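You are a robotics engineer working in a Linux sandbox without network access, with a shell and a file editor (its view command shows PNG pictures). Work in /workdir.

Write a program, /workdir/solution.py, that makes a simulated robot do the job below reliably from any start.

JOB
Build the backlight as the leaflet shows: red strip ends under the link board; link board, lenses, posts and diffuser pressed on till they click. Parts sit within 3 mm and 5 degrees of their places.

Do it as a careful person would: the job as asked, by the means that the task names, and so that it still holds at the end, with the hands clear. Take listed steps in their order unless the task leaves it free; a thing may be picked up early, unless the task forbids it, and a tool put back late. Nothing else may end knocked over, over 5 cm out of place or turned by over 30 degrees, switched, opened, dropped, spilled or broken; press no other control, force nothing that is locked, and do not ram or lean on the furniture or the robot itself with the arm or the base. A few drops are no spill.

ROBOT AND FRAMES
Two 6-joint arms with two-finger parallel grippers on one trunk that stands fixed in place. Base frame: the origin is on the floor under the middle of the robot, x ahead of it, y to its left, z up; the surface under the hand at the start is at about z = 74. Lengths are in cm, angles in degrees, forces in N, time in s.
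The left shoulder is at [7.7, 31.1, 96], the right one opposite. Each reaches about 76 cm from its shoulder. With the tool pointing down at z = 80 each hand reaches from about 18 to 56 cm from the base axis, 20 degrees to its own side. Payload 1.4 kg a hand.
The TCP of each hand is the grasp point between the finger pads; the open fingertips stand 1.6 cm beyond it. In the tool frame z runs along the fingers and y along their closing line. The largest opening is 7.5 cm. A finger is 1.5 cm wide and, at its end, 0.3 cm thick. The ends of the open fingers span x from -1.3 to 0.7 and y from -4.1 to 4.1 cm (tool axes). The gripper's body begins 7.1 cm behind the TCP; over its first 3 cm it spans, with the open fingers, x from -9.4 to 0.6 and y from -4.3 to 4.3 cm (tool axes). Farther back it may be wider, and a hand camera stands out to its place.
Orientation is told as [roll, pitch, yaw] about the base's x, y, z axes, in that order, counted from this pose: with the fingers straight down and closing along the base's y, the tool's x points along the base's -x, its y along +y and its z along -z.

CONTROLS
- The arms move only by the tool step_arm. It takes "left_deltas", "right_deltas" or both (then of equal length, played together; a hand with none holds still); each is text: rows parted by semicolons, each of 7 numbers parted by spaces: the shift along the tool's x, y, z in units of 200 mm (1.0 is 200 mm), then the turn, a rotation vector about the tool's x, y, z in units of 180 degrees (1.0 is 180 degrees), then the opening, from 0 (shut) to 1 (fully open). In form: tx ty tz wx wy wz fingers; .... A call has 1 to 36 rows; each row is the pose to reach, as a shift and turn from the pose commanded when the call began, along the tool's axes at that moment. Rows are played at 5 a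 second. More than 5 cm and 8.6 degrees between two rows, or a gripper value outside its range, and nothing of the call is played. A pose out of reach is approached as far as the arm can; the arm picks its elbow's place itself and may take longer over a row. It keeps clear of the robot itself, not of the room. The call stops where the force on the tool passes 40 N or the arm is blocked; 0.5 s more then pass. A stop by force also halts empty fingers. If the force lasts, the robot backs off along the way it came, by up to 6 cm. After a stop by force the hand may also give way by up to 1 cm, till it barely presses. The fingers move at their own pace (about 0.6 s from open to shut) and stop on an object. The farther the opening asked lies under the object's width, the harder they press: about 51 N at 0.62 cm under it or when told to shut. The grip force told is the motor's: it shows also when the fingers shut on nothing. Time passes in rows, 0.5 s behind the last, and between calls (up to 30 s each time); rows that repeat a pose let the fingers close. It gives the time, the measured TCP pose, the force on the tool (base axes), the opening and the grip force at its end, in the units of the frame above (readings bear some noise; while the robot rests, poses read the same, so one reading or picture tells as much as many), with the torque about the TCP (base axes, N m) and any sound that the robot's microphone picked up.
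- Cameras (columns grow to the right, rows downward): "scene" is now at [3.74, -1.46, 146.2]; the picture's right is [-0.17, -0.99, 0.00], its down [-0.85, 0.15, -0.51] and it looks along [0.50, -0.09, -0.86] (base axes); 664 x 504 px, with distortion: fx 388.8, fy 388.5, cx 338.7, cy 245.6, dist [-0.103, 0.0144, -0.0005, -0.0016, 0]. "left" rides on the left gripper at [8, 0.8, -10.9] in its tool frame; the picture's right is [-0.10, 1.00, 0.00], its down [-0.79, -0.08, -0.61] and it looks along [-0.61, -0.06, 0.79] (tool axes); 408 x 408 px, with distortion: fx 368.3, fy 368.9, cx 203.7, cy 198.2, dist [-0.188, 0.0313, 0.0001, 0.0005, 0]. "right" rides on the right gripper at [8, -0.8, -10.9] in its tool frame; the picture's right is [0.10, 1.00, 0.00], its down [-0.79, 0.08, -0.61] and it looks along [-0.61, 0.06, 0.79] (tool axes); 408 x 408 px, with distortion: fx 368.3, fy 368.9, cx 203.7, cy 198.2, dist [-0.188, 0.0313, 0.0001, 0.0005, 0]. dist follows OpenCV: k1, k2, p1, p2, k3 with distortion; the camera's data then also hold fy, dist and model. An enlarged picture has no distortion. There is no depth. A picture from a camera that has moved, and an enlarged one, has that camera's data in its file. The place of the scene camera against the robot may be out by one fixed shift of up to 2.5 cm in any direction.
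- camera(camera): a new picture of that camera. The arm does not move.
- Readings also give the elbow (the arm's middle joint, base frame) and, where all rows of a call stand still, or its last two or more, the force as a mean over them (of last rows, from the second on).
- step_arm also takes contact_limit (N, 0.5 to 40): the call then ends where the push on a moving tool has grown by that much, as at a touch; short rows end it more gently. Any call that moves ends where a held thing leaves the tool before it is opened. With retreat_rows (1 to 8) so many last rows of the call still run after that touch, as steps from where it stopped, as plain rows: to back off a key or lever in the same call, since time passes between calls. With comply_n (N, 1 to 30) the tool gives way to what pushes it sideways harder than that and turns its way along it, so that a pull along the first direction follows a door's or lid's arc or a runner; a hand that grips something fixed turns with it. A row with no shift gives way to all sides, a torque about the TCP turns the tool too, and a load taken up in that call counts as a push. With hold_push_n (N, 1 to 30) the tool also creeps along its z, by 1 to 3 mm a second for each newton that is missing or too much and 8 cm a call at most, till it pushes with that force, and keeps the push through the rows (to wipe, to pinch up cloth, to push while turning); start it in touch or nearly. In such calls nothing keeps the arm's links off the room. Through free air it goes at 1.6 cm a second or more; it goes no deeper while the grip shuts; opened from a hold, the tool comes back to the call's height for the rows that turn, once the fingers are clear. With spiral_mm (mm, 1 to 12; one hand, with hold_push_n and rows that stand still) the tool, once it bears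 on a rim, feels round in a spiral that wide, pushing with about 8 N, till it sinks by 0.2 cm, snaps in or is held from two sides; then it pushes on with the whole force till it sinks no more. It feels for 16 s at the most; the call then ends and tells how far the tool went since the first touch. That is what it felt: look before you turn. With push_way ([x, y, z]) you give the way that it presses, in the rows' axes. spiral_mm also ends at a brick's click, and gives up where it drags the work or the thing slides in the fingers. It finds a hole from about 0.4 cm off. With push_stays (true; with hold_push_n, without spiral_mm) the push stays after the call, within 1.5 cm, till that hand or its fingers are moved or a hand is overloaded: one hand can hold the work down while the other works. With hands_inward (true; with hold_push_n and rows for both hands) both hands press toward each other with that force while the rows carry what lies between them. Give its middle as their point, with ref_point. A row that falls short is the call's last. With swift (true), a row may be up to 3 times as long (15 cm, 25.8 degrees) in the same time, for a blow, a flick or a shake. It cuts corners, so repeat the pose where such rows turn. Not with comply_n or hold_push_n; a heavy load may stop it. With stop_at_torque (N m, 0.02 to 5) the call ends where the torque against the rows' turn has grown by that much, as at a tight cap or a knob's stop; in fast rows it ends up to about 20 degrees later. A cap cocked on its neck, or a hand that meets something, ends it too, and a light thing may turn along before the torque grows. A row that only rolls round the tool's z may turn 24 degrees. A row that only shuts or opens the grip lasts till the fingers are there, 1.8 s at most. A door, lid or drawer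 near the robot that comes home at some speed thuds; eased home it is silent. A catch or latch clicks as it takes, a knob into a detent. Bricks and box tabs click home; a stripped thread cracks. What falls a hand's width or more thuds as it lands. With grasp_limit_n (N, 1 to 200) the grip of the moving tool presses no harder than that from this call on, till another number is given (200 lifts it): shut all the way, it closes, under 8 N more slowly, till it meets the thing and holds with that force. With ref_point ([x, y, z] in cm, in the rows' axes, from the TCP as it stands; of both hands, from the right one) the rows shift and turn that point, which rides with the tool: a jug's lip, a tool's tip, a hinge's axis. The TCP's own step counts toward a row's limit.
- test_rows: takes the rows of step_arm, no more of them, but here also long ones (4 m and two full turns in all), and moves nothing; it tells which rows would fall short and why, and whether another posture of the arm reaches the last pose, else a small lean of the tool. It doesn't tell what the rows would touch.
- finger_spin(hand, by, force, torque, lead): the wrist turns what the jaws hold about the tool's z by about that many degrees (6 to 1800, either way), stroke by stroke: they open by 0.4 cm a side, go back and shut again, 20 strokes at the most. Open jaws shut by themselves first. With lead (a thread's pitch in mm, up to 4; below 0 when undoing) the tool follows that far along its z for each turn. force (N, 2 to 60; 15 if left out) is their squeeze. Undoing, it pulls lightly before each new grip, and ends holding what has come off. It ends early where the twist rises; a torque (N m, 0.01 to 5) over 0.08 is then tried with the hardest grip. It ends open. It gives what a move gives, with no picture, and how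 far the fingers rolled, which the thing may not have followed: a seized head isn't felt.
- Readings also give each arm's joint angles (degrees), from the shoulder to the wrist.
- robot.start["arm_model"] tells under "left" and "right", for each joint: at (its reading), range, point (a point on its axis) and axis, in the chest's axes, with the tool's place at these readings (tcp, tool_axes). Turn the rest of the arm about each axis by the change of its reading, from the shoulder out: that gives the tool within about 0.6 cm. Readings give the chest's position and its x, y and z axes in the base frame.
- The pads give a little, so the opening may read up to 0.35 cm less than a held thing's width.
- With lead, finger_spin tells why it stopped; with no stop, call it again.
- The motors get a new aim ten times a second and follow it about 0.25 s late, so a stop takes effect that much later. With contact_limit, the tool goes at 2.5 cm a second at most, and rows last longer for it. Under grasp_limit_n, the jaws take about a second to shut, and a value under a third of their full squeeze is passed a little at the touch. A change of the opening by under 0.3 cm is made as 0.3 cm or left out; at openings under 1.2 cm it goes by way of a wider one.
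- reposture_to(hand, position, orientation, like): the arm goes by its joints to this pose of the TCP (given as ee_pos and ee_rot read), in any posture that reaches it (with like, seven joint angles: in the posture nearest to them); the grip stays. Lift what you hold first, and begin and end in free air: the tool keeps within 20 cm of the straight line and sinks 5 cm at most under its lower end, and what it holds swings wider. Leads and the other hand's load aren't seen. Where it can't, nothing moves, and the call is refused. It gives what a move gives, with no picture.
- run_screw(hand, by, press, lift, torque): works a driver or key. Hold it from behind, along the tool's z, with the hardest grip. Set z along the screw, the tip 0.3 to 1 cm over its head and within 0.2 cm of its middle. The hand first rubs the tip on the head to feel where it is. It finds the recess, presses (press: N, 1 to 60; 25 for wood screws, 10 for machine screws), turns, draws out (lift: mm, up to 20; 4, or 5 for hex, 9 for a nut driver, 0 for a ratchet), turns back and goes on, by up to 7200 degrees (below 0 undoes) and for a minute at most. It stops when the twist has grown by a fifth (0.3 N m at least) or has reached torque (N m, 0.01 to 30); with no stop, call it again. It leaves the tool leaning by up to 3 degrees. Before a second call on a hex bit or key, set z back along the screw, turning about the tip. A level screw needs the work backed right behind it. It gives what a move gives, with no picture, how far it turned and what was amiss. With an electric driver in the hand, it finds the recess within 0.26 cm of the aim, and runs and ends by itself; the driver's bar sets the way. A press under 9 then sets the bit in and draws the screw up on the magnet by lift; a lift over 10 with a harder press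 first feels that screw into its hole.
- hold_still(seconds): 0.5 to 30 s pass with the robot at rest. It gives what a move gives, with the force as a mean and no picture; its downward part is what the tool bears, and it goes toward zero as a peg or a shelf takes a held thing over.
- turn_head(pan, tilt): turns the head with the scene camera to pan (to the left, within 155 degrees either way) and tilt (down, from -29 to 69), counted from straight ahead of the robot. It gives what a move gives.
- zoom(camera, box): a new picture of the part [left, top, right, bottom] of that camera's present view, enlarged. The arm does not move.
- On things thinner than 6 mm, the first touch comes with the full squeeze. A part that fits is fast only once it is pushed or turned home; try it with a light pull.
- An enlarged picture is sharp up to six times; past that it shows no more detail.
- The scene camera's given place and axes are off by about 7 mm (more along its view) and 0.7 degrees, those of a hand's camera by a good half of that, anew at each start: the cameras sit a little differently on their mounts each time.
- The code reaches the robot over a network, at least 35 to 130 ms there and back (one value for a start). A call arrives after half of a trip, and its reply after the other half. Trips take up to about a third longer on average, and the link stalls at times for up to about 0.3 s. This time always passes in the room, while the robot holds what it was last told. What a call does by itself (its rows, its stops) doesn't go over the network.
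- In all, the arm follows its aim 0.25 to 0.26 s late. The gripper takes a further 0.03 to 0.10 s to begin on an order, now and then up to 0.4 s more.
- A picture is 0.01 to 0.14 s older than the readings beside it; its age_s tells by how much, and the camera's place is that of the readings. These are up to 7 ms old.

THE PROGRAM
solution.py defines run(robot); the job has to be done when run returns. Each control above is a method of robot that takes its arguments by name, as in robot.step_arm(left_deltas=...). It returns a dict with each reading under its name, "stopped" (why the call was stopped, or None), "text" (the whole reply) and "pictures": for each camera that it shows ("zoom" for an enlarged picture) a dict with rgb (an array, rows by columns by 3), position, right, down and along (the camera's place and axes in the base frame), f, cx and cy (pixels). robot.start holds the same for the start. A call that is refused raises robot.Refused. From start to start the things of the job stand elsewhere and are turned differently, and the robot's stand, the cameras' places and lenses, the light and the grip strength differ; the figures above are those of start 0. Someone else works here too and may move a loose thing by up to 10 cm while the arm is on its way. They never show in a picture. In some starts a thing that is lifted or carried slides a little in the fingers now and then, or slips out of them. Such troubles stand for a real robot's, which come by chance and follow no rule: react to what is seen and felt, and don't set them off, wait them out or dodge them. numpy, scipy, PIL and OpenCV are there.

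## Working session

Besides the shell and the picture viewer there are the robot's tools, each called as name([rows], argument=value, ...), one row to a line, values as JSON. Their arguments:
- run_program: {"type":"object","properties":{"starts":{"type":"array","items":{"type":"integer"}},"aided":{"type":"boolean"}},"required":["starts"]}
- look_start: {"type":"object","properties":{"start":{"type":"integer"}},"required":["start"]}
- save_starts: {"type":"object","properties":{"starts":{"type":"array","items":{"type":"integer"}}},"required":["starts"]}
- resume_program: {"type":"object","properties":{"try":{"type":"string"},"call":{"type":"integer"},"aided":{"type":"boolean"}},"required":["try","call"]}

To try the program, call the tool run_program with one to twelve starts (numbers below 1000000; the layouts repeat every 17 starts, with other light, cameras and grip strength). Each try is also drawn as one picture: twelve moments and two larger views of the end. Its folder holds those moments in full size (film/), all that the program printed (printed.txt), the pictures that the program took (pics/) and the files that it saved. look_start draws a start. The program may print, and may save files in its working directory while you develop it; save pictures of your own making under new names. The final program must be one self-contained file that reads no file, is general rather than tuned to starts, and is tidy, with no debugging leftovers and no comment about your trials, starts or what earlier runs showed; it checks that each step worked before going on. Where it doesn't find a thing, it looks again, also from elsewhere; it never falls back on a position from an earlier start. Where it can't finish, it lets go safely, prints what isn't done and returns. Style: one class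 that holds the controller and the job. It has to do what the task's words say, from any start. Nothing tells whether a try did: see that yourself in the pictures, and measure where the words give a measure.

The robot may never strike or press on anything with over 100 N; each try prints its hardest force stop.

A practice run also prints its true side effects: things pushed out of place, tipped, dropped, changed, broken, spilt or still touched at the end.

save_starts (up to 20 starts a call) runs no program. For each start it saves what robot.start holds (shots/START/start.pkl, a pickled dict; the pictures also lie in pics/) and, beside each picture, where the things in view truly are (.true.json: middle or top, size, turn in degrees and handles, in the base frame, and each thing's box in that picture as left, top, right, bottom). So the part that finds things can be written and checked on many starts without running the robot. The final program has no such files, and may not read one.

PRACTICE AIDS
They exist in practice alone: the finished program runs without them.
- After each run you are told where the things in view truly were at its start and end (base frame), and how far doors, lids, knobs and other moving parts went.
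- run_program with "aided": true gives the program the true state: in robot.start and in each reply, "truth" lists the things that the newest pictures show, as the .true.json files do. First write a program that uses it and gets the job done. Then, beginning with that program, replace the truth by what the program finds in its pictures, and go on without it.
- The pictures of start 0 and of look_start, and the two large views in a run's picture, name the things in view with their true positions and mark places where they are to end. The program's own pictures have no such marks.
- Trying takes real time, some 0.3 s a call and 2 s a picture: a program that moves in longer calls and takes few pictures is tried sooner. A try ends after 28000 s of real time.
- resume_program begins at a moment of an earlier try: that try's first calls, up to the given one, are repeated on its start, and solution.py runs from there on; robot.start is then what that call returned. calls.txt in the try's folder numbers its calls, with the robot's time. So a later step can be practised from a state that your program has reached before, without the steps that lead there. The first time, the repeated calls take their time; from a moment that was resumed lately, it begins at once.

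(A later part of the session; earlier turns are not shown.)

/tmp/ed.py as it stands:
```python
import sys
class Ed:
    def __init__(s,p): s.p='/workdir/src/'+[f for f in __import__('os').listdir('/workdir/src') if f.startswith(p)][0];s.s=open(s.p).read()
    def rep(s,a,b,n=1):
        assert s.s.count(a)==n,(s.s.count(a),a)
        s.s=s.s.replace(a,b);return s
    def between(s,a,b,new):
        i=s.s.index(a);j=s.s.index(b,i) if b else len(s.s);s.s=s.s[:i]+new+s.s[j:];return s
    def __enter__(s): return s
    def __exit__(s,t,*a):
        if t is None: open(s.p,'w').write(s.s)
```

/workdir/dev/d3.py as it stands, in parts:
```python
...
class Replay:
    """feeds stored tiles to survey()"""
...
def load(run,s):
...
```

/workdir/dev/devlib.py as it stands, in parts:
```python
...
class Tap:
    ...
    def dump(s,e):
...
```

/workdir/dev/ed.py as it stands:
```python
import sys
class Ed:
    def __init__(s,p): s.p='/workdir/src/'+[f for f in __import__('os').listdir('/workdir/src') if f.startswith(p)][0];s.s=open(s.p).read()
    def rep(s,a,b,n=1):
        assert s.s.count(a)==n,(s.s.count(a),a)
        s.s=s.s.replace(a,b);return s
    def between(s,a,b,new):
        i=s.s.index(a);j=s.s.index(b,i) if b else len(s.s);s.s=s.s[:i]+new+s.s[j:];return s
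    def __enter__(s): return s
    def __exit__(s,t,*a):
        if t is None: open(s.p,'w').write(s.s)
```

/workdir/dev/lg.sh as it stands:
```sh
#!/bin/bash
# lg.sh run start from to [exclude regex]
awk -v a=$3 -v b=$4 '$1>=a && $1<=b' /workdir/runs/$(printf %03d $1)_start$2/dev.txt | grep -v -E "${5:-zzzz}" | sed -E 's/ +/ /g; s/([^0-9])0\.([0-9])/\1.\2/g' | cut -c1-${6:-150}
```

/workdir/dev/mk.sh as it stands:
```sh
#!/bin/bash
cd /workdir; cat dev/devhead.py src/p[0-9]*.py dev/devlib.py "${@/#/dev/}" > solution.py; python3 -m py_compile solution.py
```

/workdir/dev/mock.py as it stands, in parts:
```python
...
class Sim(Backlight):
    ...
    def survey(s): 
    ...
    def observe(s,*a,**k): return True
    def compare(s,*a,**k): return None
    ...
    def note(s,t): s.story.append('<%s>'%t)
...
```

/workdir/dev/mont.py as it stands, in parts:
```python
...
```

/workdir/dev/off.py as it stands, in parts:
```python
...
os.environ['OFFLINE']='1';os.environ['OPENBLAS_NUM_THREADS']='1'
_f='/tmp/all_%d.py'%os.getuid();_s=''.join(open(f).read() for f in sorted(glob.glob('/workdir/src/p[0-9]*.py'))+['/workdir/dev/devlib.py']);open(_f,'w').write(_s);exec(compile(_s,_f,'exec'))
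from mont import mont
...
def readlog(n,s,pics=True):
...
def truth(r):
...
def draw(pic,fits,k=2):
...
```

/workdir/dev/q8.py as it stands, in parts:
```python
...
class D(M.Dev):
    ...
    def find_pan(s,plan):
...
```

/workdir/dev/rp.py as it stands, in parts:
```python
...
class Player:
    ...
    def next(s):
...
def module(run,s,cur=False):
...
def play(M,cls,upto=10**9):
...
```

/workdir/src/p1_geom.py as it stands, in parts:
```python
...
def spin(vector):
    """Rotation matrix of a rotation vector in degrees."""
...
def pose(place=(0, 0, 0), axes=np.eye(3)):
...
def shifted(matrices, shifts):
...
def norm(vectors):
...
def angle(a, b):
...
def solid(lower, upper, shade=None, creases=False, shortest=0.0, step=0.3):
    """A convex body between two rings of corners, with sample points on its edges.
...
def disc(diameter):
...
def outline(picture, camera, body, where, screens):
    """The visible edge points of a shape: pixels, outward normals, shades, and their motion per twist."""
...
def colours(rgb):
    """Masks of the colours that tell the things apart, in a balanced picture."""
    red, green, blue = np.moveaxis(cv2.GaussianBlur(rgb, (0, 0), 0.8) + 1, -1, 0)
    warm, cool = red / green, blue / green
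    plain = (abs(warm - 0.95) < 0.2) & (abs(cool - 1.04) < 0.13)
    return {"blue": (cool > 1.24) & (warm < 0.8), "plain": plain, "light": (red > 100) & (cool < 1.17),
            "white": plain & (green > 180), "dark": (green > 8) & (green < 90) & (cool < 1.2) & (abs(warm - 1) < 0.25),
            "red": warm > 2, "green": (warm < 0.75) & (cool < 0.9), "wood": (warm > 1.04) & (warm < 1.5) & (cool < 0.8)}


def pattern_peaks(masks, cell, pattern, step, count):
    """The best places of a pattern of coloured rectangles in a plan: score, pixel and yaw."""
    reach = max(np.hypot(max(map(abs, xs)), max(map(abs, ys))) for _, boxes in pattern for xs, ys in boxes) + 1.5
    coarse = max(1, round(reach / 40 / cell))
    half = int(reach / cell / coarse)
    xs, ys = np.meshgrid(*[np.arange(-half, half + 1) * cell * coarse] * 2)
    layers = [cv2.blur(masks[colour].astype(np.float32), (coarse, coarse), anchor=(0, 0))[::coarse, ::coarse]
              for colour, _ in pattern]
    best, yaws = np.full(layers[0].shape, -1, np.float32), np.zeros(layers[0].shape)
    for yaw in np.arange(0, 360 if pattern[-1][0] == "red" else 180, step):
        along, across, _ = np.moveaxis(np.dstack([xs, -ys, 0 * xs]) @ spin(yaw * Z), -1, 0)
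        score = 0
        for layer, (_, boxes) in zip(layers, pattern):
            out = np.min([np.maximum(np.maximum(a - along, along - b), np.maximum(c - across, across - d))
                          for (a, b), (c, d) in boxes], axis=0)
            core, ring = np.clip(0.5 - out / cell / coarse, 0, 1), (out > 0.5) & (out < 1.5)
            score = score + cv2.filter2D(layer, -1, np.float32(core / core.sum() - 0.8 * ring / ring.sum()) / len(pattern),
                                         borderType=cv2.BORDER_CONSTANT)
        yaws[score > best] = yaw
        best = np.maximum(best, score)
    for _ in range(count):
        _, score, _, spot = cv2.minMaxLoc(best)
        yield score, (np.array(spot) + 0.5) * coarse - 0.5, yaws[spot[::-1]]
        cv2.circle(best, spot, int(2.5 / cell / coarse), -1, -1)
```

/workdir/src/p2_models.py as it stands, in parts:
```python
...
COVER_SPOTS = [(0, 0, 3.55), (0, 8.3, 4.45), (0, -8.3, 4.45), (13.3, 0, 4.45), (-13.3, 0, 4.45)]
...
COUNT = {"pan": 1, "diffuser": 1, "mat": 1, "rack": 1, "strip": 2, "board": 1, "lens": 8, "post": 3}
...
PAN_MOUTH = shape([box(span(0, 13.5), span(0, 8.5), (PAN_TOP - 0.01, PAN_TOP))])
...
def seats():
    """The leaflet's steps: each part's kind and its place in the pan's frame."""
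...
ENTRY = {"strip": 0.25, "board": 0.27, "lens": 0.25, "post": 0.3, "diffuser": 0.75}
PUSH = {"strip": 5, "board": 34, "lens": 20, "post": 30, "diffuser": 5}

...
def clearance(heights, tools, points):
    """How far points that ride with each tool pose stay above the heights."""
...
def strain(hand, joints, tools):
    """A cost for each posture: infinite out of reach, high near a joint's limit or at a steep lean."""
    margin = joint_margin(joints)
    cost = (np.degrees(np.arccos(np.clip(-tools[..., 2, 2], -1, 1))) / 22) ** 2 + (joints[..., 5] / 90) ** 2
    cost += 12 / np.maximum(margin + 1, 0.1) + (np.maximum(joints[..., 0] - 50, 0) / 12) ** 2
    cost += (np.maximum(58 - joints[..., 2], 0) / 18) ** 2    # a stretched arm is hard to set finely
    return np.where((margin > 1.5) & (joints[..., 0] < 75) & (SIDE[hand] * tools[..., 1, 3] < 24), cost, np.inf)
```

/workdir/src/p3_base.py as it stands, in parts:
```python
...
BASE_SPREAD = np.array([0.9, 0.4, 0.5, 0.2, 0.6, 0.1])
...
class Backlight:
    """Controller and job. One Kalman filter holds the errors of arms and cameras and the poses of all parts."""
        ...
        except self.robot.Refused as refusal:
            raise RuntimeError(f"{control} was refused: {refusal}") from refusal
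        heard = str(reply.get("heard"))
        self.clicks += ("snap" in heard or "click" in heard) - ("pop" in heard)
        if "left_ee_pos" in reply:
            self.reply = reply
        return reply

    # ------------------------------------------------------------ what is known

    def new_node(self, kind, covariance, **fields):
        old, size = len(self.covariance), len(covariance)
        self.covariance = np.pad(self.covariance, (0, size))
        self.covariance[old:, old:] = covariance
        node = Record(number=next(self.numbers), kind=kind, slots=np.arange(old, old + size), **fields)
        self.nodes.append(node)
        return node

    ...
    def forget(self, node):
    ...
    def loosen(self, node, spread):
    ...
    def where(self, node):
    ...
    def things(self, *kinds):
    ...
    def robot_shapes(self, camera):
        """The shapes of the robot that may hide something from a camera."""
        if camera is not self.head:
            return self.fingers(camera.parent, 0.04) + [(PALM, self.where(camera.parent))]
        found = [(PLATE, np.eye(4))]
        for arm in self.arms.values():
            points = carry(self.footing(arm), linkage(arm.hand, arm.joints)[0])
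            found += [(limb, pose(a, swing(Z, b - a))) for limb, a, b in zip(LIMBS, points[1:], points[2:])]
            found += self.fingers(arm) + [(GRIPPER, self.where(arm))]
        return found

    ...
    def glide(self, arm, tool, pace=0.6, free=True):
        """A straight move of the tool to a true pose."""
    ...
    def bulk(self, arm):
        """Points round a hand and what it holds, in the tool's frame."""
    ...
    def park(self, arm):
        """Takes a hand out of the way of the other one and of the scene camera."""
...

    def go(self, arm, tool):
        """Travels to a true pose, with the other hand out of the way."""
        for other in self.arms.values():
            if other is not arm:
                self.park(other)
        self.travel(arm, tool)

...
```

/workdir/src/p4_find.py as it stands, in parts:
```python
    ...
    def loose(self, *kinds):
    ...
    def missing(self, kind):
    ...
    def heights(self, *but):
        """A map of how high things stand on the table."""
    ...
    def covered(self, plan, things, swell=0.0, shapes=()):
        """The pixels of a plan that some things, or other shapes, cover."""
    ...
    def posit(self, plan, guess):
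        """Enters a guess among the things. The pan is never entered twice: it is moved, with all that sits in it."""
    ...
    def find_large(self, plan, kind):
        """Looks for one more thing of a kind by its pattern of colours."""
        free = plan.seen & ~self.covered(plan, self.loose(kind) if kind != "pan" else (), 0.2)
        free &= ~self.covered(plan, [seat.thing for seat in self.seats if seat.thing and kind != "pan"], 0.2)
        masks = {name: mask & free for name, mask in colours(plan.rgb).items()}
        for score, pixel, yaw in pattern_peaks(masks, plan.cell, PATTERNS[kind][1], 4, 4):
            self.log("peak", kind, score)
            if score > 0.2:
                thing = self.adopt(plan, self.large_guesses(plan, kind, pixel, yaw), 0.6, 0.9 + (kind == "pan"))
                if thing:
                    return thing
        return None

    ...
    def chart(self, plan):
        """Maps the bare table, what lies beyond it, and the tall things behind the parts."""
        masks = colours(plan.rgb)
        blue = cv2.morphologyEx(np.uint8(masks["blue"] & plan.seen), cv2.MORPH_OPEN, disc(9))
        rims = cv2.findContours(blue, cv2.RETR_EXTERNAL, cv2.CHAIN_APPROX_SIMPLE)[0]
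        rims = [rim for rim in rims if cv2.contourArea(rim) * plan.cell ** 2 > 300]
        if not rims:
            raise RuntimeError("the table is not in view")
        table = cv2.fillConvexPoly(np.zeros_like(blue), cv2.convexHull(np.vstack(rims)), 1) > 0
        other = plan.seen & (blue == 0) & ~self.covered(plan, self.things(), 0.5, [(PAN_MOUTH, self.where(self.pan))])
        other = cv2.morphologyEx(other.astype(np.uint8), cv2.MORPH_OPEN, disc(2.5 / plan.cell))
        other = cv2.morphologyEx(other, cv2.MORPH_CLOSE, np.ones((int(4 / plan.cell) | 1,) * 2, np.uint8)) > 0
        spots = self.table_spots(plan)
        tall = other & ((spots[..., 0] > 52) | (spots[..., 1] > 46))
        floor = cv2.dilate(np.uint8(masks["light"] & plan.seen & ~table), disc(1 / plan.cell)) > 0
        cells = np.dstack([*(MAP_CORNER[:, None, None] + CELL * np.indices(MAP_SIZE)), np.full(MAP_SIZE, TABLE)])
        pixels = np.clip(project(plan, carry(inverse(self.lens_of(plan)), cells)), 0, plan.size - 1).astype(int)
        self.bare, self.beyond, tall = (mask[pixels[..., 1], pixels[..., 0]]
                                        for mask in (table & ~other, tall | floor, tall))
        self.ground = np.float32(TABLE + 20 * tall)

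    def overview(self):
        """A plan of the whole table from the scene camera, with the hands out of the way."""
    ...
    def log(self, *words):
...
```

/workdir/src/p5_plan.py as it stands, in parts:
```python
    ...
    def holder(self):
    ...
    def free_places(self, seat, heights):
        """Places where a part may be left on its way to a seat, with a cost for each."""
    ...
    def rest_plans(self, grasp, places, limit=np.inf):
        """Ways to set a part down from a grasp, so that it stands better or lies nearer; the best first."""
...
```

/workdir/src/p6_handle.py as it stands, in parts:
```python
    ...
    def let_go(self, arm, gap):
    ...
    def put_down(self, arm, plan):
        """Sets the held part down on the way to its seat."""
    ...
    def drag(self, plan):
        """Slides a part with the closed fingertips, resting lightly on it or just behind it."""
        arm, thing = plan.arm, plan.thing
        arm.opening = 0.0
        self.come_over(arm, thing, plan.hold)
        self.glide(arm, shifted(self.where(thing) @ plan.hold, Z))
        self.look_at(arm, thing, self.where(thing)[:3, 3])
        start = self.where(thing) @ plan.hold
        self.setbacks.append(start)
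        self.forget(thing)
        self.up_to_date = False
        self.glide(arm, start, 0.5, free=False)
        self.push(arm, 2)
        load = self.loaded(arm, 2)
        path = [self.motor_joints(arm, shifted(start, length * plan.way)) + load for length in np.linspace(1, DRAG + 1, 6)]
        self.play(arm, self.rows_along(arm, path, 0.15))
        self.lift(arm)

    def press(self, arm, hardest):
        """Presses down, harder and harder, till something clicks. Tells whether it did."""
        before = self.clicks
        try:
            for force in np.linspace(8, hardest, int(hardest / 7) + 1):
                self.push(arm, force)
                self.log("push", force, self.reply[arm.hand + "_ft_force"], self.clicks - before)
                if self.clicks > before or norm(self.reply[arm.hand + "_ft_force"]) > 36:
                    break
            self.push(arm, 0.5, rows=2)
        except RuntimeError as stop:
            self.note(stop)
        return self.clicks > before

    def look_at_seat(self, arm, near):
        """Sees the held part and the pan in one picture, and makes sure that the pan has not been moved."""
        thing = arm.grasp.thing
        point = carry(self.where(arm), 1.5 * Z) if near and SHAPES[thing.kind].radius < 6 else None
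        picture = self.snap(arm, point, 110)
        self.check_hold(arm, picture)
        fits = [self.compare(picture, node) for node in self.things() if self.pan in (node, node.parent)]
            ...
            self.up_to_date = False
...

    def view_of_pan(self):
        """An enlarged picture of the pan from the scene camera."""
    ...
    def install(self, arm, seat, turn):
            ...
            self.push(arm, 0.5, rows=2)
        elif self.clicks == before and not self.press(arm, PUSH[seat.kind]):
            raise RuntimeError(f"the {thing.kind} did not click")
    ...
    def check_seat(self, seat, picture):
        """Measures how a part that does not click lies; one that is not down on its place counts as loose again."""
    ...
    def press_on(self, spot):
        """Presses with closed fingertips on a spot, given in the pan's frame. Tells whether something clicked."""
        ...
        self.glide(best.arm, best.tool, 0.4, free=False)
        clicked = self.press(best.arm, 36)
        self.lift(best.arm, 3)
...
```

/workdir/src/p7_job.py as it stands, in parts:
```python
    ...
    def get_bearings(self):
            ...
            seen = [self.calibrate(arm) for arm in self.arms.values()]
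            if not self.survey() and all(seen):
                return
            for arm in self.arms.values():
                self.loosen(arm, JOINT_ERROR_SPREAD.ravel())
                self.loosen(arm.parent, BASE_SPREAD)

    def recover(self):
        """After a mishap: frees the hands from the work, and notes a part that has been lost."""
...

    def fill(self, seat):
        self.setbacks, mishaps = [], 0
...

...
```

```bash
cd /workdir/dev; cat > /tmp/e.py <<'EOF'
import sys;sys.path.insert(0,'/workdir/dev')
from ed import Ed
with Ed('p1') as e:
    e.rep('"light": (red > 100) & (cool < 1.17),','"light": (red > 70) & (cool < 1.19),')
    e.rep('''def pattern_peaks(''','''def table_top(plan):
    """The pixels of a plan that show bare table, and those within the table's outline."""
    blue = cv2.morphologyEx(np.uint8(colours(plan.rgb)["blue"] & plan.seen), cv2.MORPH_OPEN, disc(9))
    rims = cv2.findContours(blue, cv2.RETR_EXTERNAL, cv2.CHAIN_APPROX_SIMPLE)[0]
    rims = [rim for rim in rims if cv2.contourArea(rim) * plan.cell ** 2 > 300]
    if not rims:
        raise RuntimeError("the table is not in view")
    return blue > 0, cv2.fillConvexPoly(np.zeros_like(blue), cv2.convexHull(np.vstack(rims)), 1) > 0


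def pattern_peaks(''')
    e.rep("cv2.circle(best, spot, int(2.5 / cell / coarse), -1, -1)","cv2.circle(best, spot, int(max(2.5, 0.3 * reach) / cell / coarse), -1, -1)")
with Ed('p4') as e:
    e.rep('''        free = plan.seen & ~self.covered(plan, self.loose(kind) if kind != "pan" else (), 0.2)
        free &= ~self.covered(plan, [seat.thing for seat in self.seats if seat.thing and kind != "pan"], 0.2)
''','''        known = self.loose(kind) + [seat.thing for seat in self.seats if seat.thing]
        free = plan.seen & (table_top(plan)[1] if kind == "pan" else ~self.covered(plan, known, 0.2))
''')
    e.rep("PATTERNS[kind][1], 4, 4):","PATTERNS[kind][1], 4, 6):")
    e.between('''        masks = colours(plan.rgb)
        blue = cv2''','''        other = cv2.morphologyEx(other.astype''','''        blue, table = table_top(plan)
        other = plan.seen & ~blue & ~self.covered(plan, self.things(), 0.5, [(PAN_MOUTH, self.where(self.pan))])
''')
    e.rep('masks["light"] & plan.seen & ~table','colours(plan.rgb)["light"] & plan.seen & ~table')
with Ed('p6') as e:
    e.between("    def press(self, arm, hardest):","    def look_at_seat",'''    def press(self, arm, hardest):
        """Presses down, harder and harder, till something clicks. Tells whether it did."""
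        before, force = self.clicks, 8.0
        while True:
            self.attempt(self.push, arm, force)
            felt = norm(self.reply[arm.hand + "_ft_force"])
            self.log("push", force, self.reply[arm.hand + "_ft_force"], self.clicks - before)
            harder = min(force + 6, hardest, force * 38 / max(felt, 1))
            if self.clicks > before or harder < force + 1:
                break
            force = harder
        self.attempt(self.push, arm, 0.5, 2)
        return self.clicks > before

''')
    e.rep("not self.press(arm, PUSH[seat.kind]):","not self.press(arm, min(PUSH[seat.kind] + 2 * len(self.setbacks), 38)):")
    e.rep("self.press(best.arm, 36)","self.press(best.arm, 38)")
with Ed('p2') as e:
    e.rep('"lens": 20, "post": 30','"lens": 18, "post": 30')
    e.rep('''    cost += (np.maximum(58 - joints[..., 2], 0) / 18) ** 2    # a stretched arm is hard to set finely
''','''    cost += (np.maximum(58 - joints[..., 2], 0) / 18) ** 2    # a stretched arm is hard to set finely
    cost += (np.maximum(joints[..., 2] - 148, 0) / 3) ** 2    # a folded one comes near itself
''')
with Ed('p3') as e:
    e.rep('''    # ------------------------------------------------------------ what is known
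''','''    def attempt(self, step, *arguments):
        """Tries a step and notes what goes wrong in it. Tells whether it went through."""
        try:
            step(*arguments)
        except RuntimeError as mishap:
            self.note(mishap)
            return False
        return True

    # ------------------------------------------------------------ what is known
''')
    e.rep('''    def go(self, arm, tool):''','''    def park_both(self):
        for arm in self.arms.values():
            self.park(arm)

    def go(self, arm, tool):''')
with Ed('p4') as e:
    e.rep('''        for arm in self.arms.values():
            self.park(arm)
        tiles''','''        self.park_both()
        tiles''')
with Ed('p7') as e:
    e.between("    def fill(self, seat):",None,'''    def persist(self, what, done, step, *arguments):
        """Repeats a step, through some mishaps, till something is done."""
        self.setbacks, mishaps = [], 0
        for _ in range(30):
            if not self.attempt(step, *arguments):
                mishaps += 1
                self.attempt(self.recover)
            if done():
                return
            if mishaps > 9:
                break
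        raise RuntimeError(f"gave up on {what}")

    def fill(self, seat):
        self.persist(f"a {seat.kind}", lambda: seat.thing, self.advance, seat)

    def inspect(self):
        """Makes sure that the parts put in so far are on their places, before the next one covers them."""
        self.survey()
        picture = self.view_of_pan()
        self.observe(picture, self.pan)
        self.log("inspect", [(seat.kind[0], *(lambda f: (round(f.share, 2), f.count, round(f.surprise)) if f else ())(self.compare(picture, seat.thing))) for seat in self.seats if seat.thing])

    def close_cover(self):
        """Presses the diffuser home: in its middle, else along its frame."""
        self.park_both()
        self.check_seat(self.seats[-1], self.view_of_pan())
        self.closed = any(self.press_on(spot) for spot in COVER_SPOTS)
        if not self.closed:
            raise RuntimeError("the diffuser did not click")

    def assemble(self):
        self.persist("finding the things", lambda: self.oriented, self.get_bearings)
        for _ in range(len(self.seats) + 8):
            seat = next((seat for seat in self.seats if not seat.thing), None)
            if seat is None:
                self.attempt(self.close_cover) or self.recover()
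            else:
                if seat.kind in ("board", "diffuser"):
                    self.attempt(self.inspect)
                self.fill(seat)
            if self.closed:
                return

    def unload(self):
        """Sets down a part that is still in a hand."""
        arm = self.holder()
        if arm:
            arm.grasp.heights = self.heights()
            seat = next(seat for seat in self.seats if seat.kind == arm.grasp.thing.kind)
            plans = self.rest_plans(arm.grasp, self.free_places(seat, arm.grasp.heights))
            if plans:
                return self.put_down(arm, plans[0])
            lowest = self.bulk(arm)
            self.glide(arm, shifted(self.where(arm), -clearance(arm.grasp.heights, self.where(arm), lowest) * Z), free=False)
            self.let_go(arm, 1.5)
        return None

    def build(self):
        self.attempt(self.assemble)
        for step in (self.recover, self.unload, self.recover, self.park_both):
            self.attempt(step)
        undone = [seat.kind for seat in self.seats if not seat.thing] + ["the diffuser's click"] * (not self.closed)
        self.note("not done: " + ", ".join(undone) if undone else "the backlight is built")


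def run(robot):
    Backlight(robot).build()
''')
    e.rep('''            if not self.survey() and all(seen):
                return
''','''            if not self.survey() and all(seen):
                break
''')
    e.rep('''                self.loosen(arm.parent, BASE_SPREAD)
''','''                self.loosen(arm.parent, BASE_SPREAD)
        self.oriented = True
''')
with Ed('p3') as e:
    e.rep("        self.up_to_date = False\n\n    def note","        self.up_to_date = self.oriented = self.closed = False\n\n    def note")
EOF
python3 /tmp/e.py && bash mk.sh && cat off.py | head -40; rm -f /tmp/surv_*; ls ../runs
```

```text
import os,glob,sys
os.environ['OFFLINE']='1';os.environ['OPENBLAS_NUM_THREADS']='1'
_f='/tmp/all_%d.py'%os.getuid();_s=''.join(open(f).read() for f in sorted(glob.glob('/workdir/src/p[0-9]*.py'))+['/workdir/dev/devlib.py']);open(_f,'w').write(_s);exec(compile(_s,_f,'exec'))
from mont import mont
def rundir(n,s): return glob.glob('/workdir/runs/%03d_start%s'%(n,s))[0]
def readlog(n,s,pics=True):
    f=open(rundir(n,s)+'/log.pk','rb');out=[]
    while True:
        try: name,k,r=pickle.load(f)
        except EOFError: return out
        if pics:
            for p in r['pictures'].values(): p['rgb']=cv2.imdecode(p['rgb'],1)
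        out.append((name,k,r))
def truth(r):
    T=r.get('truth',[]);return T['things'] if isinstance(T,dict) else T
def rtool(r,h): return pose(r[h+'_ee_pos'],Rotation.from_euler('xyz',r[h+'_ee_rot'],degrees=True).as_matrix()@DOWN)
def draw(pic,fits,k=2):
    im=cv2.resize(np.clip(pic.rgb,0,255).astype(np.uint8)[...,::-1],None,fx=k,fy=k,interpolation=cv2.INTER_CUBIC)
    for f in fits:
        if f is None: continue
        for (u,v),g in zip(f.line.pixels,f.found):
            cv2.circle(im,(int((u+.5)*k*16-8),int((v+.5)*k*16-8)),12,(0,255,0) if g>.5 else (0,0,255),-1,cv2.LINE_AA,4)
    return im
002_start0
003_start0
004_start0
005_start0
006_start0
007_start1
007_start12
007_start16
007_start2
007_start7
007_start8
008_start1
008_start12
008_start16
008_start7
008_start8
009_start0
009_start10
009_start13
009_start15
009_start3
009_start5
009_start9
010_start0
010_start13
010_start15
011_start5
012_start0
012_start11
012_start14
012_start2
012_start4
012_start5
012_start6
012_start7
013_start0
013_start13
013_start16
013_start5
013_start7
014_start12
014_start15
014_start5
014_start9
```

```bash
cd /workdir/dev; (timeout 550 python3 d3.py q 14:12,15,5,9 13:0,13,16,7 12:11,14,2,4,6 > /tmp/s1.txt 2>&1 &  timeout 550 python3 d3.py q 8:1,7,8,12,16 9:0,3,5,9,10,13,15 > /tmp/s2.txt 2>&1; wait); cat /tmp/s1.txt /tmp/s2.txt | cut -c1-200
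```

```text
12 10.2s
    {'lens': 1} post [54.9, 43.6, 75.2] err [0.41 0.05 0.04] tilt 92/90 ax 93
     post [53.1, 27.2, 75.2] err [0.24 0.07 0.06] tilt 90/90 ax 89
     post [56.5, 24.4, 75.2] err [ 0.2  -0.04  0.05] tilt 90/90 ax 90
     MISSING frosted lens [29.9, 7.6, 74.5]
15 10.7s
    {} 
5 11.4s
    {} post [36.1, 6.5, 74.6] err [-0.14  0.02  0.05] tilt 90/90 ax 89
9 10.7s
    {} 
0 11.6s
    {} lens [43.8, 14.0, 74.5] err [-0.11  0.03  0.33] tilt 32/0 ax 32
13 11.3s
    {} 
16 11.0s
    {'strip': 1} 
7 11.6s
    {} strip [25.3, 31.0, 74.9] err [ 0.01 -0.07  0.11] tilt 42/48 ax 6
11 10.5s
    {} 
14 11.6s
    {} strip [30.2, 27.8, 75.1] err [-0.14  0.04 -0.06] tilt 11/4 ax 7
     post [40.7, 33.4, 75.2] err [-0.18  0.06  0.04] tilt 90/90 ax 66
2 11.3s
    {} strip [29.1, 30.5, 75.6] err [ 0.32  0.57 -0.04] tilt 4/6 ax 2
4 10.6s
    {} strip [34.6, 35.7, 75.6] err [ 0.37  0.19 -0.15] tilt 4/0 ax 4
6 10.9s
    {} strip [21.4, 28.3, 75.6] err [ 0.45  0.37 -0.6 ] tilt 6/6 ax 0
1 11.7s
    {} board [38.6, 20.2, 74.8] err [0.16 0.13 0.31] tilt 121/90 ax 31
7 10.9s
    {} strip [25.3, 31.0, 74.9] err [ 0.01 -0.05  0.11] tilt 42/48 ax 6
8 9.9s
    {} 
12 9.9s
    {} post [54.9, 43.6, 75.2] err [0.38 0.04 0.04] tilt 92/90 ax 93
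     post [53.1, 27.2, 75.2] err [0.24 0.07 0.05] tilt 90/90 ax 90
     post [56.5, 24.4, 75.2] err [ 0.19 -0.04  0.04] tilt 91/90 ax 90
16 10.9s
    {'strip': 1} 
0 12.0s
    {} lens [57.1, 23.9, 75.0] err [-0.28 -0.03  0.2 ] tilt 35/37 ax 2
3 9.5s
    {} 
5 11.5s
    {} post [36.1, 6.5, 74.6] err [-0.14  0.03  0.05] tilt 90/90 ax 89
9 10.7s
    {} 
10 9.1s
    {} 
13 11.1s
    {'lens': 1} MISSING frosted lens [31.1, -12.3, 74.5]
15 10.9s
    {} 
```

```bash
cd /workdir/dev; (timeout 550 python3 d3.py v 14:12 | grep -A60 blot | cut -c1-100 | grep -v "^--" | awk '/blot/{print;n=0;next} {if($NF+0>0.5)print}' > /tmp/s1.txt 2>&1 &  timeout 550 python3 d3.py v 9:13 | grep -A60 blot | cut -c1-100 | awk '/blot/{print;n=0;next} {if($NF+0>0.5)print}' > /tmp/s2.txt 2>&1; wait); head -70 /tmp/s1.txt; echo; head -70 /tmp/s2.txt
```

```text
      blot 0.87 3.91
      guess post [56.32 44.13 75.25] 90.00 0.96
      blot 0.86 3.07
      guess lens [68.51 32.16 74.00] 0.00 0.97
      blot 0.85 3.03
      guess lens [58.01 55.58 74.00] 0.00 1.00
      blot 0.85 3.03
      guess lens [75.48 40.77 74.00] 0.00 0.97
      blot 0.85 3.65
      guess post [53.75 30.45 75.25] 90.03 0.86
      guess post [54.08 28.26 75.25] 89.99 0.57
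      guess lens [53.98 29.39 74.60] 0.04 0.72
      guess lens [54.29 29.33 75.50] 89.96 0.56
      blot 0.84 2.90
      guess lens [43.59 50.95 74.00] 0.00 0.95
      blot 0.84 2.87
      guess lens [75.20 25.49 74.00] 0.00 0.88
      guess post [74.09 25.01 74.65] 90.00 0.60
      blot 0.81 2.64
      guess lens [30.78 9.28 74.00] 0.00 0.66
      guess lens [30.20 8.91 74.90] 90.00 0.61
      guess lens [31.09 9.57 74.90] 90.00 0.64
      guess post [30.57 9.21 74.00] 0.00 0.51
      blot 0.81 2.62
      guess lens [59.66 10.61 74.00] 0.00 0.90
      blot 0.80 2.56
      guess lens [38.41 18.11 74.00] 0.00 0.89
      guess lens [38.44 18.12 75.05] 180.00 0.52
      guess post [37.38 17.58 74.65] 90.00 0.61
      blot 0.78 3.15
      guess post [55.94 25.92 75.25] 90.04 0.91
12 10.4s
    {'lens': 1} post [54.9, 43.6, 75.2] err [0.41 0.05 0.04] tilt 92/90 ax 93
     post [53.1, 27.2, 75.2] err [0.24 0.07 0.06] tilt 90/90 ax 89
     post [56.5, 24.4, 75.2] err [ 0.2  -0.04  0.05] tilt 90/90 ax 90
     MISSING frosted lens [29.9, 7.6, 74.5]

      blot 0.84 3.42
      guess post [68.59 1.41 74.65] 90.00 0.66
      guess post [68.65 -0.81 74.65] 90.00 0.86
      guess lens [68.70 0.30 74.00] 0.00 0.59
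      guess lens [67.84 0.29 74.90] 90.00 0.51
      guess lens [68.95 0.31 74.90] 90.00 0.51
      blot 0.83 2.83
      guess lens [57.50 22.46 74.60] 0.06 0.96
      blot 0.83 2.81
      guess lens [61.83 -12.35 74.00] 0.00 0.95
      blot 0.83 2.79
      guess lens [52.70 9.24 74.60] 0.06 0.93
      blot 0.83 2.75
      guess lens [63.26 19.20 74.00] 0.00 0.81
      blot 0.82 2.75
      guess lens [68.32 20.86 74.00] 0.00 0.95
      blot 0.82 2.74
      guess lens [53.83 -4.86 74.00] 0.00 0.88
      guess lens [53.87 -4.86 75.05] 180.00 0.52
      guess lens [53.52 -5.38 74.90] 90.00 0.52
      blot 0.81 2.65
      guess lens [42.80 16.81 74.00] 0.00 0.87
      guess lens [42.83 16.83 75.05] 180.00 0.52
      guess post [41.74 16.34 74.65] 90.00 0.61
      blot 0.81 3.30
      guess post [43.63 23.05 74.65] 90.00 0.93
      blot 0.80 2.55
      guess lens [31.77 -12.28 74.00] 0.00 0.66
      guess post [31.04 -11.40 74.65] 90.00 0.64
      guess post [31.55 -12.18 74.00] 0.00 0.62
      blot 0.76 2.64
      guess post [64.03 -5.70 74.65] 90.00 0.90
      guess post [64.70 -6.01 74.00] 0.00 0.72
      guess lens [65.17 -6.05 74.00] 0.00 0.60
      guess lens [65.05 -5.50 74.90] 90.00 0.59
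13 10.6s
    {'lens': 1} MISSING frosted lens [31.1, -12.3, 74.5]
```

```bash
cd /workdir/dev; cat > d9.py <<'EOF'
from d3 import *
ims=[]
for run_,s,xy in((14,12,(30.78,9.28)),(9,13,(31.77,-12.28)),(9,13,(42.8,16.8)),(9,13,(63.26,19.2))):
    d,T=load(run_,s);plan=d.overview();d.find_pan(plan)
    for tilt,z in((0,74),(180,75.05)):
        t=d.posit(plan,('lens',pose((*xy,z),spin(tilt*Y)),np.array([.3,.3,.03,1,1,18])));f=d.compare(plan,t);d.forget(t)
        print(f.share,f.count,f.surprise,f.twist)
        c=f.line.pixels.mean(0).astype(int);im=draw(plan,[f],8)[(c[1]-20)*8:(c[1]+20)*8,(c[0]-20)*8:(c[0]+20)*8];ims.append(im)
cv2.imwrite('/tmp/a.png',np.vstack([np.hstack(ims[::2]),np.hstack(ims[1::2])]))
EOF
python3 d9.py
```

```text
0.6585365853658537 48 1.2913582962360777 [-0.2   0.25 -0.   -0.04 -0.33 -3.23]
0.4056915323256862 47 1.5039257232492167 [-0.29  0.22 -0.    0.05 -0.25 -0.72]
0.6829268292682927 48 1.586856427110018 [-0.21  0.3  -0.01 -0.2  -0.24  0.6 ]
0.40975609756097564 48 2.42372206479921 [-0.31  0.34 -0.01 -0.09 -0.23  3.63]
0.8952814351337461 50 1.757265124157455 [-0.2   0.31  0.01  0.07 -0.45  0.19]
0.5373550158961176 50 2.0867528686593264 [-0.33  0.26  0.01  0.12 -0.38  0.31]
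0.8329355608591886 51 1.983380701274767 [-0.29  0.28  0.02  0.21 -0.41  3.34]
0.4701923076923077 50 3.163135010091088 [-0.48  0.21  0.01  0.2  -0.34 -2.03]
```

View /tmp/a.png

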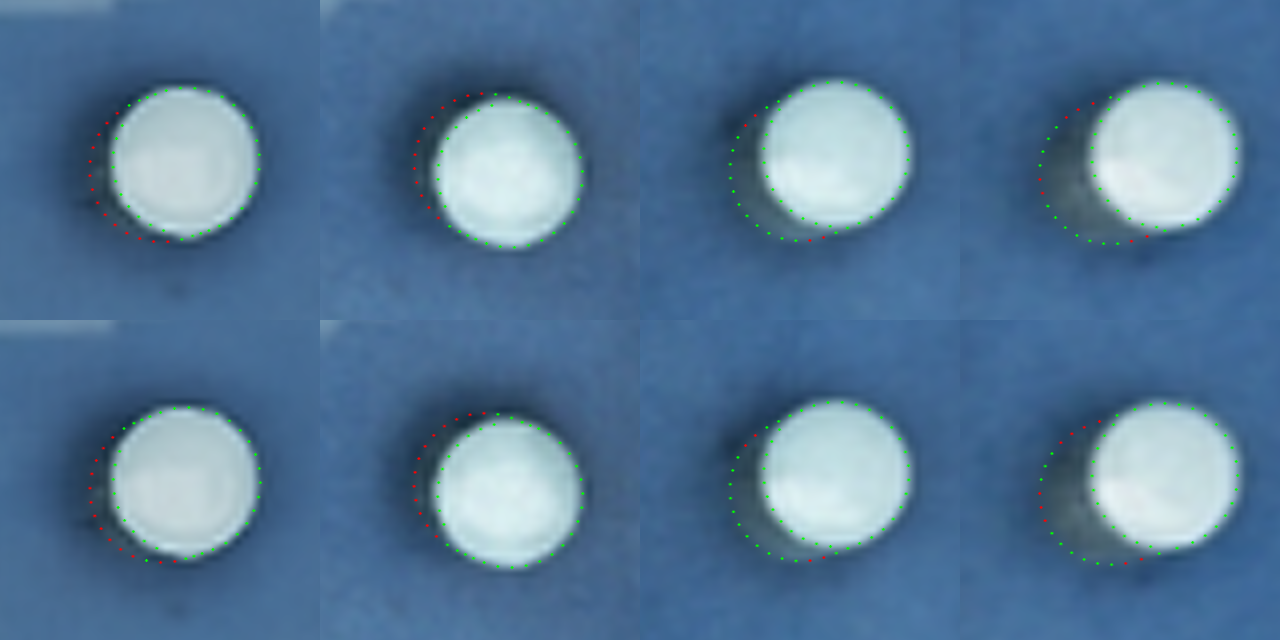

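```bash
cd /workdir/dev; cat > /tmp/e.py <<'EOF'
import sys;sys.path.insert(0,'/workdir/dev')
from ed import Ed
with Ed('p1') as e:
    e.rep("def solid(lower, upper, shade=None, creases=False,","def solid(lower, upper, shade=None, creases=0.0,")
    e.rep("    Without a shade it only hides what lies behind it.\n","    Without a shade it only hides what lies behind it. Creases is how much its inner edges count.\n")
    e.rep("creases and count == 4)","creases * (count == 4))")
    e.rep("shade=edges[:, 12:15] * rim[:, None],\n                  motion=","shade=edges[:, 12:15] * rim[:, None],\n                  weight=np.maximum(rim, edges[:, 15]), motion=")
    e.rep("""share=np.average(found, weights=0.3 + 0.7 * line.rim),
                  count=len(found),""","""count=len(found),
                  share=np.average(found, weights=line.weight),""")
with Ed('p2') as e:
    e.rep("LIGHT, creases=True)","LIGHT, creases=0.3)")
    e.rep("ANY, creases=True","ANY, creases=1.0")
EOF
python3 /tmp/e.py; grep -n creases ../src/*; (timeout 550 python3 d3.py q 14:12,15,5,9 13:0,13,16,7 12:11,14,2,4,6 > /tmp/s1.txt 2>&1 &  timeout 550 python3 d3.py q 8:1,7,8,12,16 9:0,3,5,9,10,13,15 > /tmp/s2.txt 2>&1; wait); cat /tmp/s1.txt /tmp/s2.txt | grep -v "post\|strip \[" | tr '\n' ' ' | cut -c1-2500; cat q5.py
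```

```text
../src/p1_geom.py:163:def solid(lower, upper, shade=None, creases=0.0, shortest=0.0, step=0.3):
../src/p1_geom.py:178:        for a, b, face, sharp in ((lower[i], next_lower[i], count, creases),
../src/p1_geom.py:179:                                  (upper[i], next_upper[i], count + 1, creases),
../src/p1_geom.py:180:                                  (lower[i], upper[i], (i - 1) % count, creases * (count == 4))):
../src/p2_models.py:51:                 + [box(span(0, 0.785), span(y, 0.85), (0.3, 1.08), LIGHT, creases=0.3) for y in (-4.18, 0, 4.18)]
../src/p2_models.py:56:    return shape([cone(0, 0, (0, 0.82), (0.9, 0.9), ANY, creases=1.0, sides=32),
12 9.9s 15 10.8s     {}  5 11.6s 9 10.8s     {}  0 12.2s     {} lens [43.8, 14.0, 74.5] err [-0.11  0.03  0.33] tilt 32/0 ax 32 13 10.7s     {}  16 9.7s     {'strip': 1}  7 11.2s 11 10.1s     {}  14 10.7s 2 11.2s 4 10.4s 6 10.1s 1 11.6s     {} board [38.6, 20.2, 74.8] err [0.16 0.13 0.31] tilt 121/90 ax 31 7 10.4s 8 9.8s     {}  12 9.9s 16 10.7s     {'strip': 1}  0 11.4s     {} lens [57.1, 23.9, 75.0] err [-0.28 -0.03  0.2 ] tilt 35/37 ax 2 3 10.2s     {}  5 11.1s 9 10.2s     {}  10 9.2s     {}  13 10.3s     {}  15 10.7s     {}  
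"""q5.py run start call,call : overlays of fits at these pictures"""
from rp import *
import sys
run,st,ns=int(sys.argv[1]),sys.argv[2],[int(x) for x in sys.argv[3].split(',')]
M=module(run,st);globals().update({k:v for k,v in vars(M).items() if not k.startswith('__')})
from off import draw
ims=[];keep={}
class D(M.Dev):
    def compare(s,pic,node,*a,**k):
        f=M.Dev.compare(s,pic,node,*a,**k)
        if s.robot.n in ns: keep.setdefault(s.robot.n,(pic,{}))[1].setdefault(node.number,f)
        return f
play(M,D,max(ns)+1)
for n in ns:
    pic,fs=keep[n];ims.append(draw(pic,list(fs.values()),2)[...,::-1].copy());print(n,[(f.node.kind,round(f.share,2),f.count) for f in fs.values() if f])
mont(ims,cols=2,size=760)
```

```bash
cd /workdir/dev; bash lg.sh 13 0 280 352 "guess|blot|peak|miss|seat|hold|true" 130 | head -60
```

```text
280 369 NOTE the right arm stopped: stopped in row 13 (right hand): the held thing left the tool; the commanded pose is now the me
290 377 SURVEY moved False {'lens': 1}
290 377 pick lens right [51.57 14.43 74.58] 3.63 8.15 1.80 [-.32 -.39 1.85] 37.72 False
300 393 at grasp [-.00 -.00 -.41 -.12 .30 .03]
300 393 target err [.34 -.13 .02] tilt 2/0
301 395 width 1.64 [.26 .01 .32 -.16 .27 .08]
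318 410 down [.01 .01 .19 .12 -1.70 .30]
319 410 seen down [.00 -.00 .19 .19 -1.86 .22]
320 412 HEARD snap
320 412 push 8 (-1.00 .70 11.50) 1
323 418 ==== SEAT 6 lens
323 418 pick lens left [38.88 31.16 74.00] .27 10.41 1.80 [.02 .00 1.77] 1.31 False
331 437 at grasp [-.04 .07 .09 .07 -.09 .09]
331 437 target err [.39 -.01 .02] tilt 1/0
332 439 width 1.67 [.02 .08 -.09 -.04 -.10 -.09]
335 443 NOTE the left arm stopped: stopped in row 6 (left hand): the held thing left the tool; the commanded pose is now the measu
345 450 SURVEY moved False {'lens': 1}
345 450 pick lens right [42.25 22.39 74.00] 4.04 8.44 1.80 [-.29 -.41 1.85] 36.57 False
347 459 obs True lens 105 [42.21 22.43 74.06] 1.00 48 s17
349 460 obs True lens 105 [42.19 22.41 74.12] 1.00 45 s15
```

```bash
cd /workdir/dev; cat > q9.py <<'EOF'
"""state of an old run at a call -> survey with the present code"""
import rp,sys
from d3 import *
run_,st,n=int(sys.argv[1]),sys.argv[2],int(sys.argv[3])
M=rp.module(run_,st);o=rp.play(M,M.Dev,n-6)
L=readlog(run_,st);print([e[0] for e in L[n-5:n+1]])
d=Backlight.__new__(Backlight);d.__dict__.update(o.__dict__);d.robot=Replay(L[0][2],[e[2]['pictures']['zoom'] for e in L[n-5:n+1]]);d.park=lambda a:None
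d.log=lambda *a:print('   ',*map(fmt,a)) if a[0]!='guess' or a[-1]>.4 else 0
ov=d.overview;P=[]
d.overview=lambda:P.append(ov()) or P[-1]
d.survey();print({k:d.missing(k) for k in COUNT})
for t in d.loose('lens','post'): print(t.kind,d.where(t)[:3,3],angle(d.where(t)[:3,2],Z))
T={}
for e in L[n-5:n+1]:
    for t in truth(e[2]): T[(t['name'],tuple(t['centre']))]=t
print([(t['centre'],t['tilt']) for t in T.values() if 'lens' in t['name']])
cv2.imwrite('/tmp/a.png',draw(P[0],[d.compare(P[0],t) for t in d.things('lens','post')],2)[500:1800,300:1300])
EOF
timeout 560 python3 q9.py 13 0 345
```

```text
['zoom', 'zoom', 'zoom', 'zoom', 'zoom', 'zoom']
    blot 0.72 2.67
    guess lens [42.38 22.47 74.00] 0.00 0.56
    guess lens [42.41 22.49 75.05] 180.00 0.93
{'pan': 0, 'diffuser': 0, 'mat': 0, 'rack': 0, 'strip': 0, 'board': 0, 'lens': 1, 'post': 0}
lens [58.28 23.3  74.62] 34.069345638606684
lens [45.97 30.36 74.  ] 1.4386985928954557
post [52.12 26.04 74.69] 89.71911626471542
lens [66.2   3.45 74.  ] 1.036313906683778
post [38.86 26.88 74.66] 90.28965548219584
post [44.17  9.96 74.68] 89.91465037138376
lens [42.11 22.31 75.05] 179.34129562623295
[([57.1, 23.9, 75.0], 36), ([40.9, 22.5, 74.5], 180), ([44.7, 30.5, 74.5], 0), ([31.5, -20.9, 75.8], 0), ([41.9, -21.2, 75.8], 0), ([65.1, 3.8, 74.5], 0), ([36.7, -21.0, 75.8], 0), ([42.8, -18.2, 74.9], 180)]
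```

View /tmp/a.png

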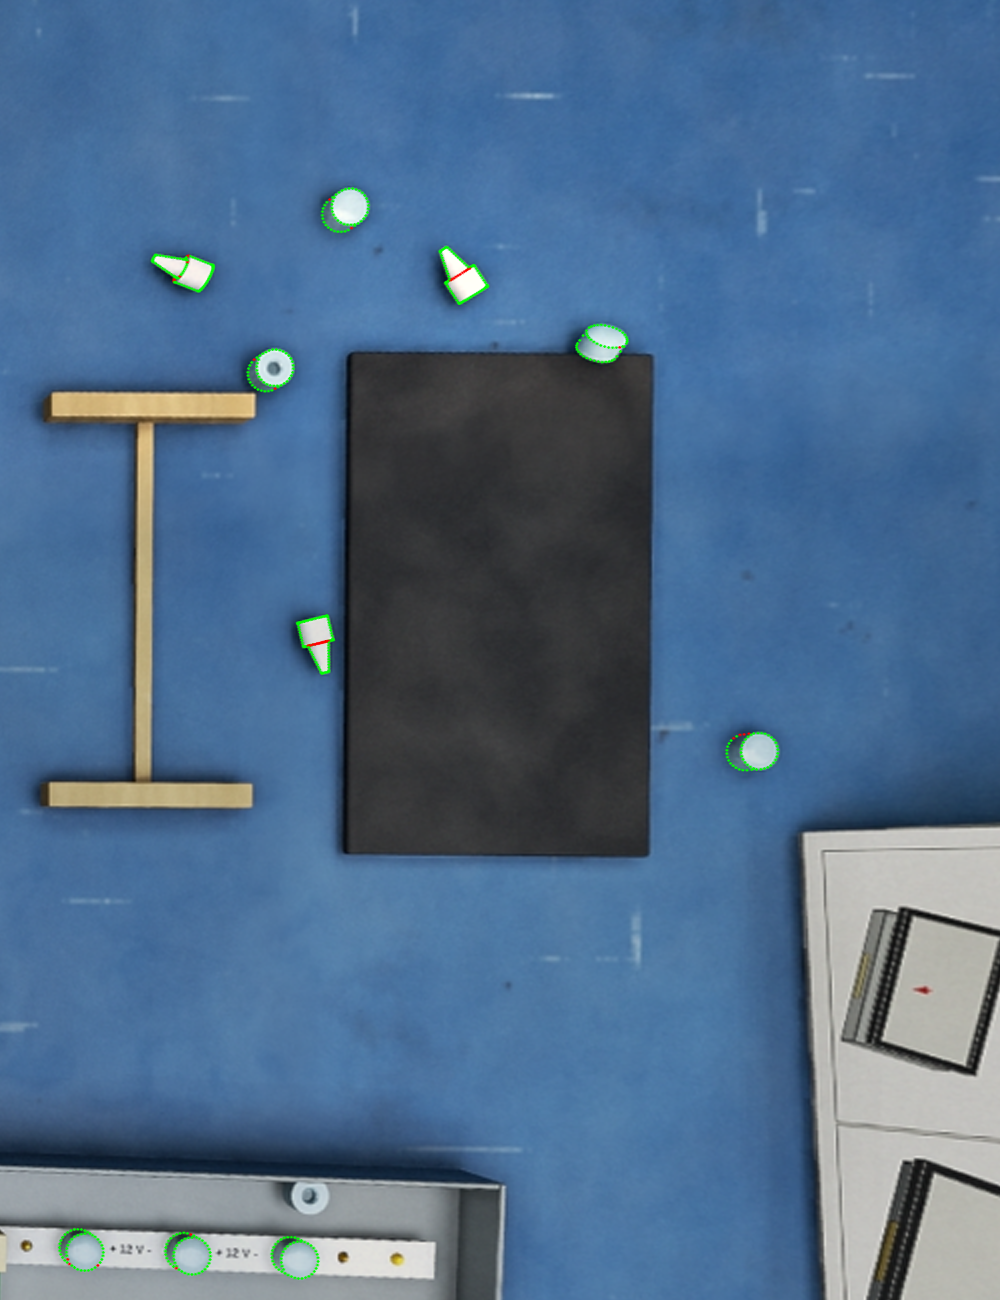

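```bash
cd /workdir/dev; cat >> q9.py <<'EOF'
pickle.dump((P[0].rgb,d.covered(P[0],(),0,[(PAN_MOUTH,d.where(d.pan))]),d.covered(P[0],d.things('strip','board','lens','post'),.2)),open('/tmp/pl.pk','wb'))
EOF
timeout 560 python3 q9.py 13 0 345 >/dev/null; python3 - <<'EOF'
import pickle,numpy as np,cv2
rgb,m,c=pickle.load(open('/tmp/pl.pk','rb'));rgb=cv2.GaussianBlur(rgb,(0,0),.8)
print(np.percentile(rgb[m&~c],[10,30,50,65,80,90,97],axis=0).round(),np.percentile(rgb[m],65,axis=0))
y,x=(500+1197)//2,(300+310)//2
for dy in(-6,0,6): print(rgb[y+dy,x-12:x+13:3].round().astype(int).tolist())
ys,xs=np.nonzero(m);sl=np.s_[ys.min()-5:ys.max()+5,xs.min()-5:xs.max()+5]
b=rgb[...,2];th=b-cv2.morphologyEx(np.where(c,0,b).astype(np.float32),cv2.MORPH_OPEN,np.ones((23,23),np.uint8))
th2=b/np.maximum(cv2.medianBlur(np.where(c,np.median(b[m&~c]),b).astype(np.uint8),45),1)
im=np.hstack([rgb[sl],np.dstack([(b>1.17*np.median(b[m&~c]))*~c*255]*3)[sl],np.dstack([(th2>1.15)*~c*255]*3)[sl]]).clip(0,255).astype(np.uint8)
cv2.imwrite('/tmp/a.png',cv2.resize(im[...,::-1],None,fx=1.5,fy=1.5))
EOF
```

```text
[[ 49.  54.  54.]
 [ 97. 104. 106.]
 [139. 146. 149.]
 [148. 155. 158.]
 [152. 159. 163.]
 [155. 162. 167.]
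 [157. 165. 169.]] [151.07083 158.51309 161.65979]
[[41, 52, 57], [71, 82, 89], [180, 194, 200], [180, 194, 200], [177, 192, 197], [183, 197, 203], [179, 191, 196], [137, 144, 148], [141, 148, 151]]
[[55, 68, 74], [165, 180, 185], [184, 200, 208], [124, 141, 151], [90, 108, 116], [138, 157, 166], [193, 206, 213], [168, 179, 184], [148, 155, 158]]
[[132, 140, 145], [117, 127, 132], [178, 191, 196], [192, 205, 213], [192, 206, 213], [195, 209, 215], [176, 187, 192], [146, 154, 158], [150, 157, 160]]
```

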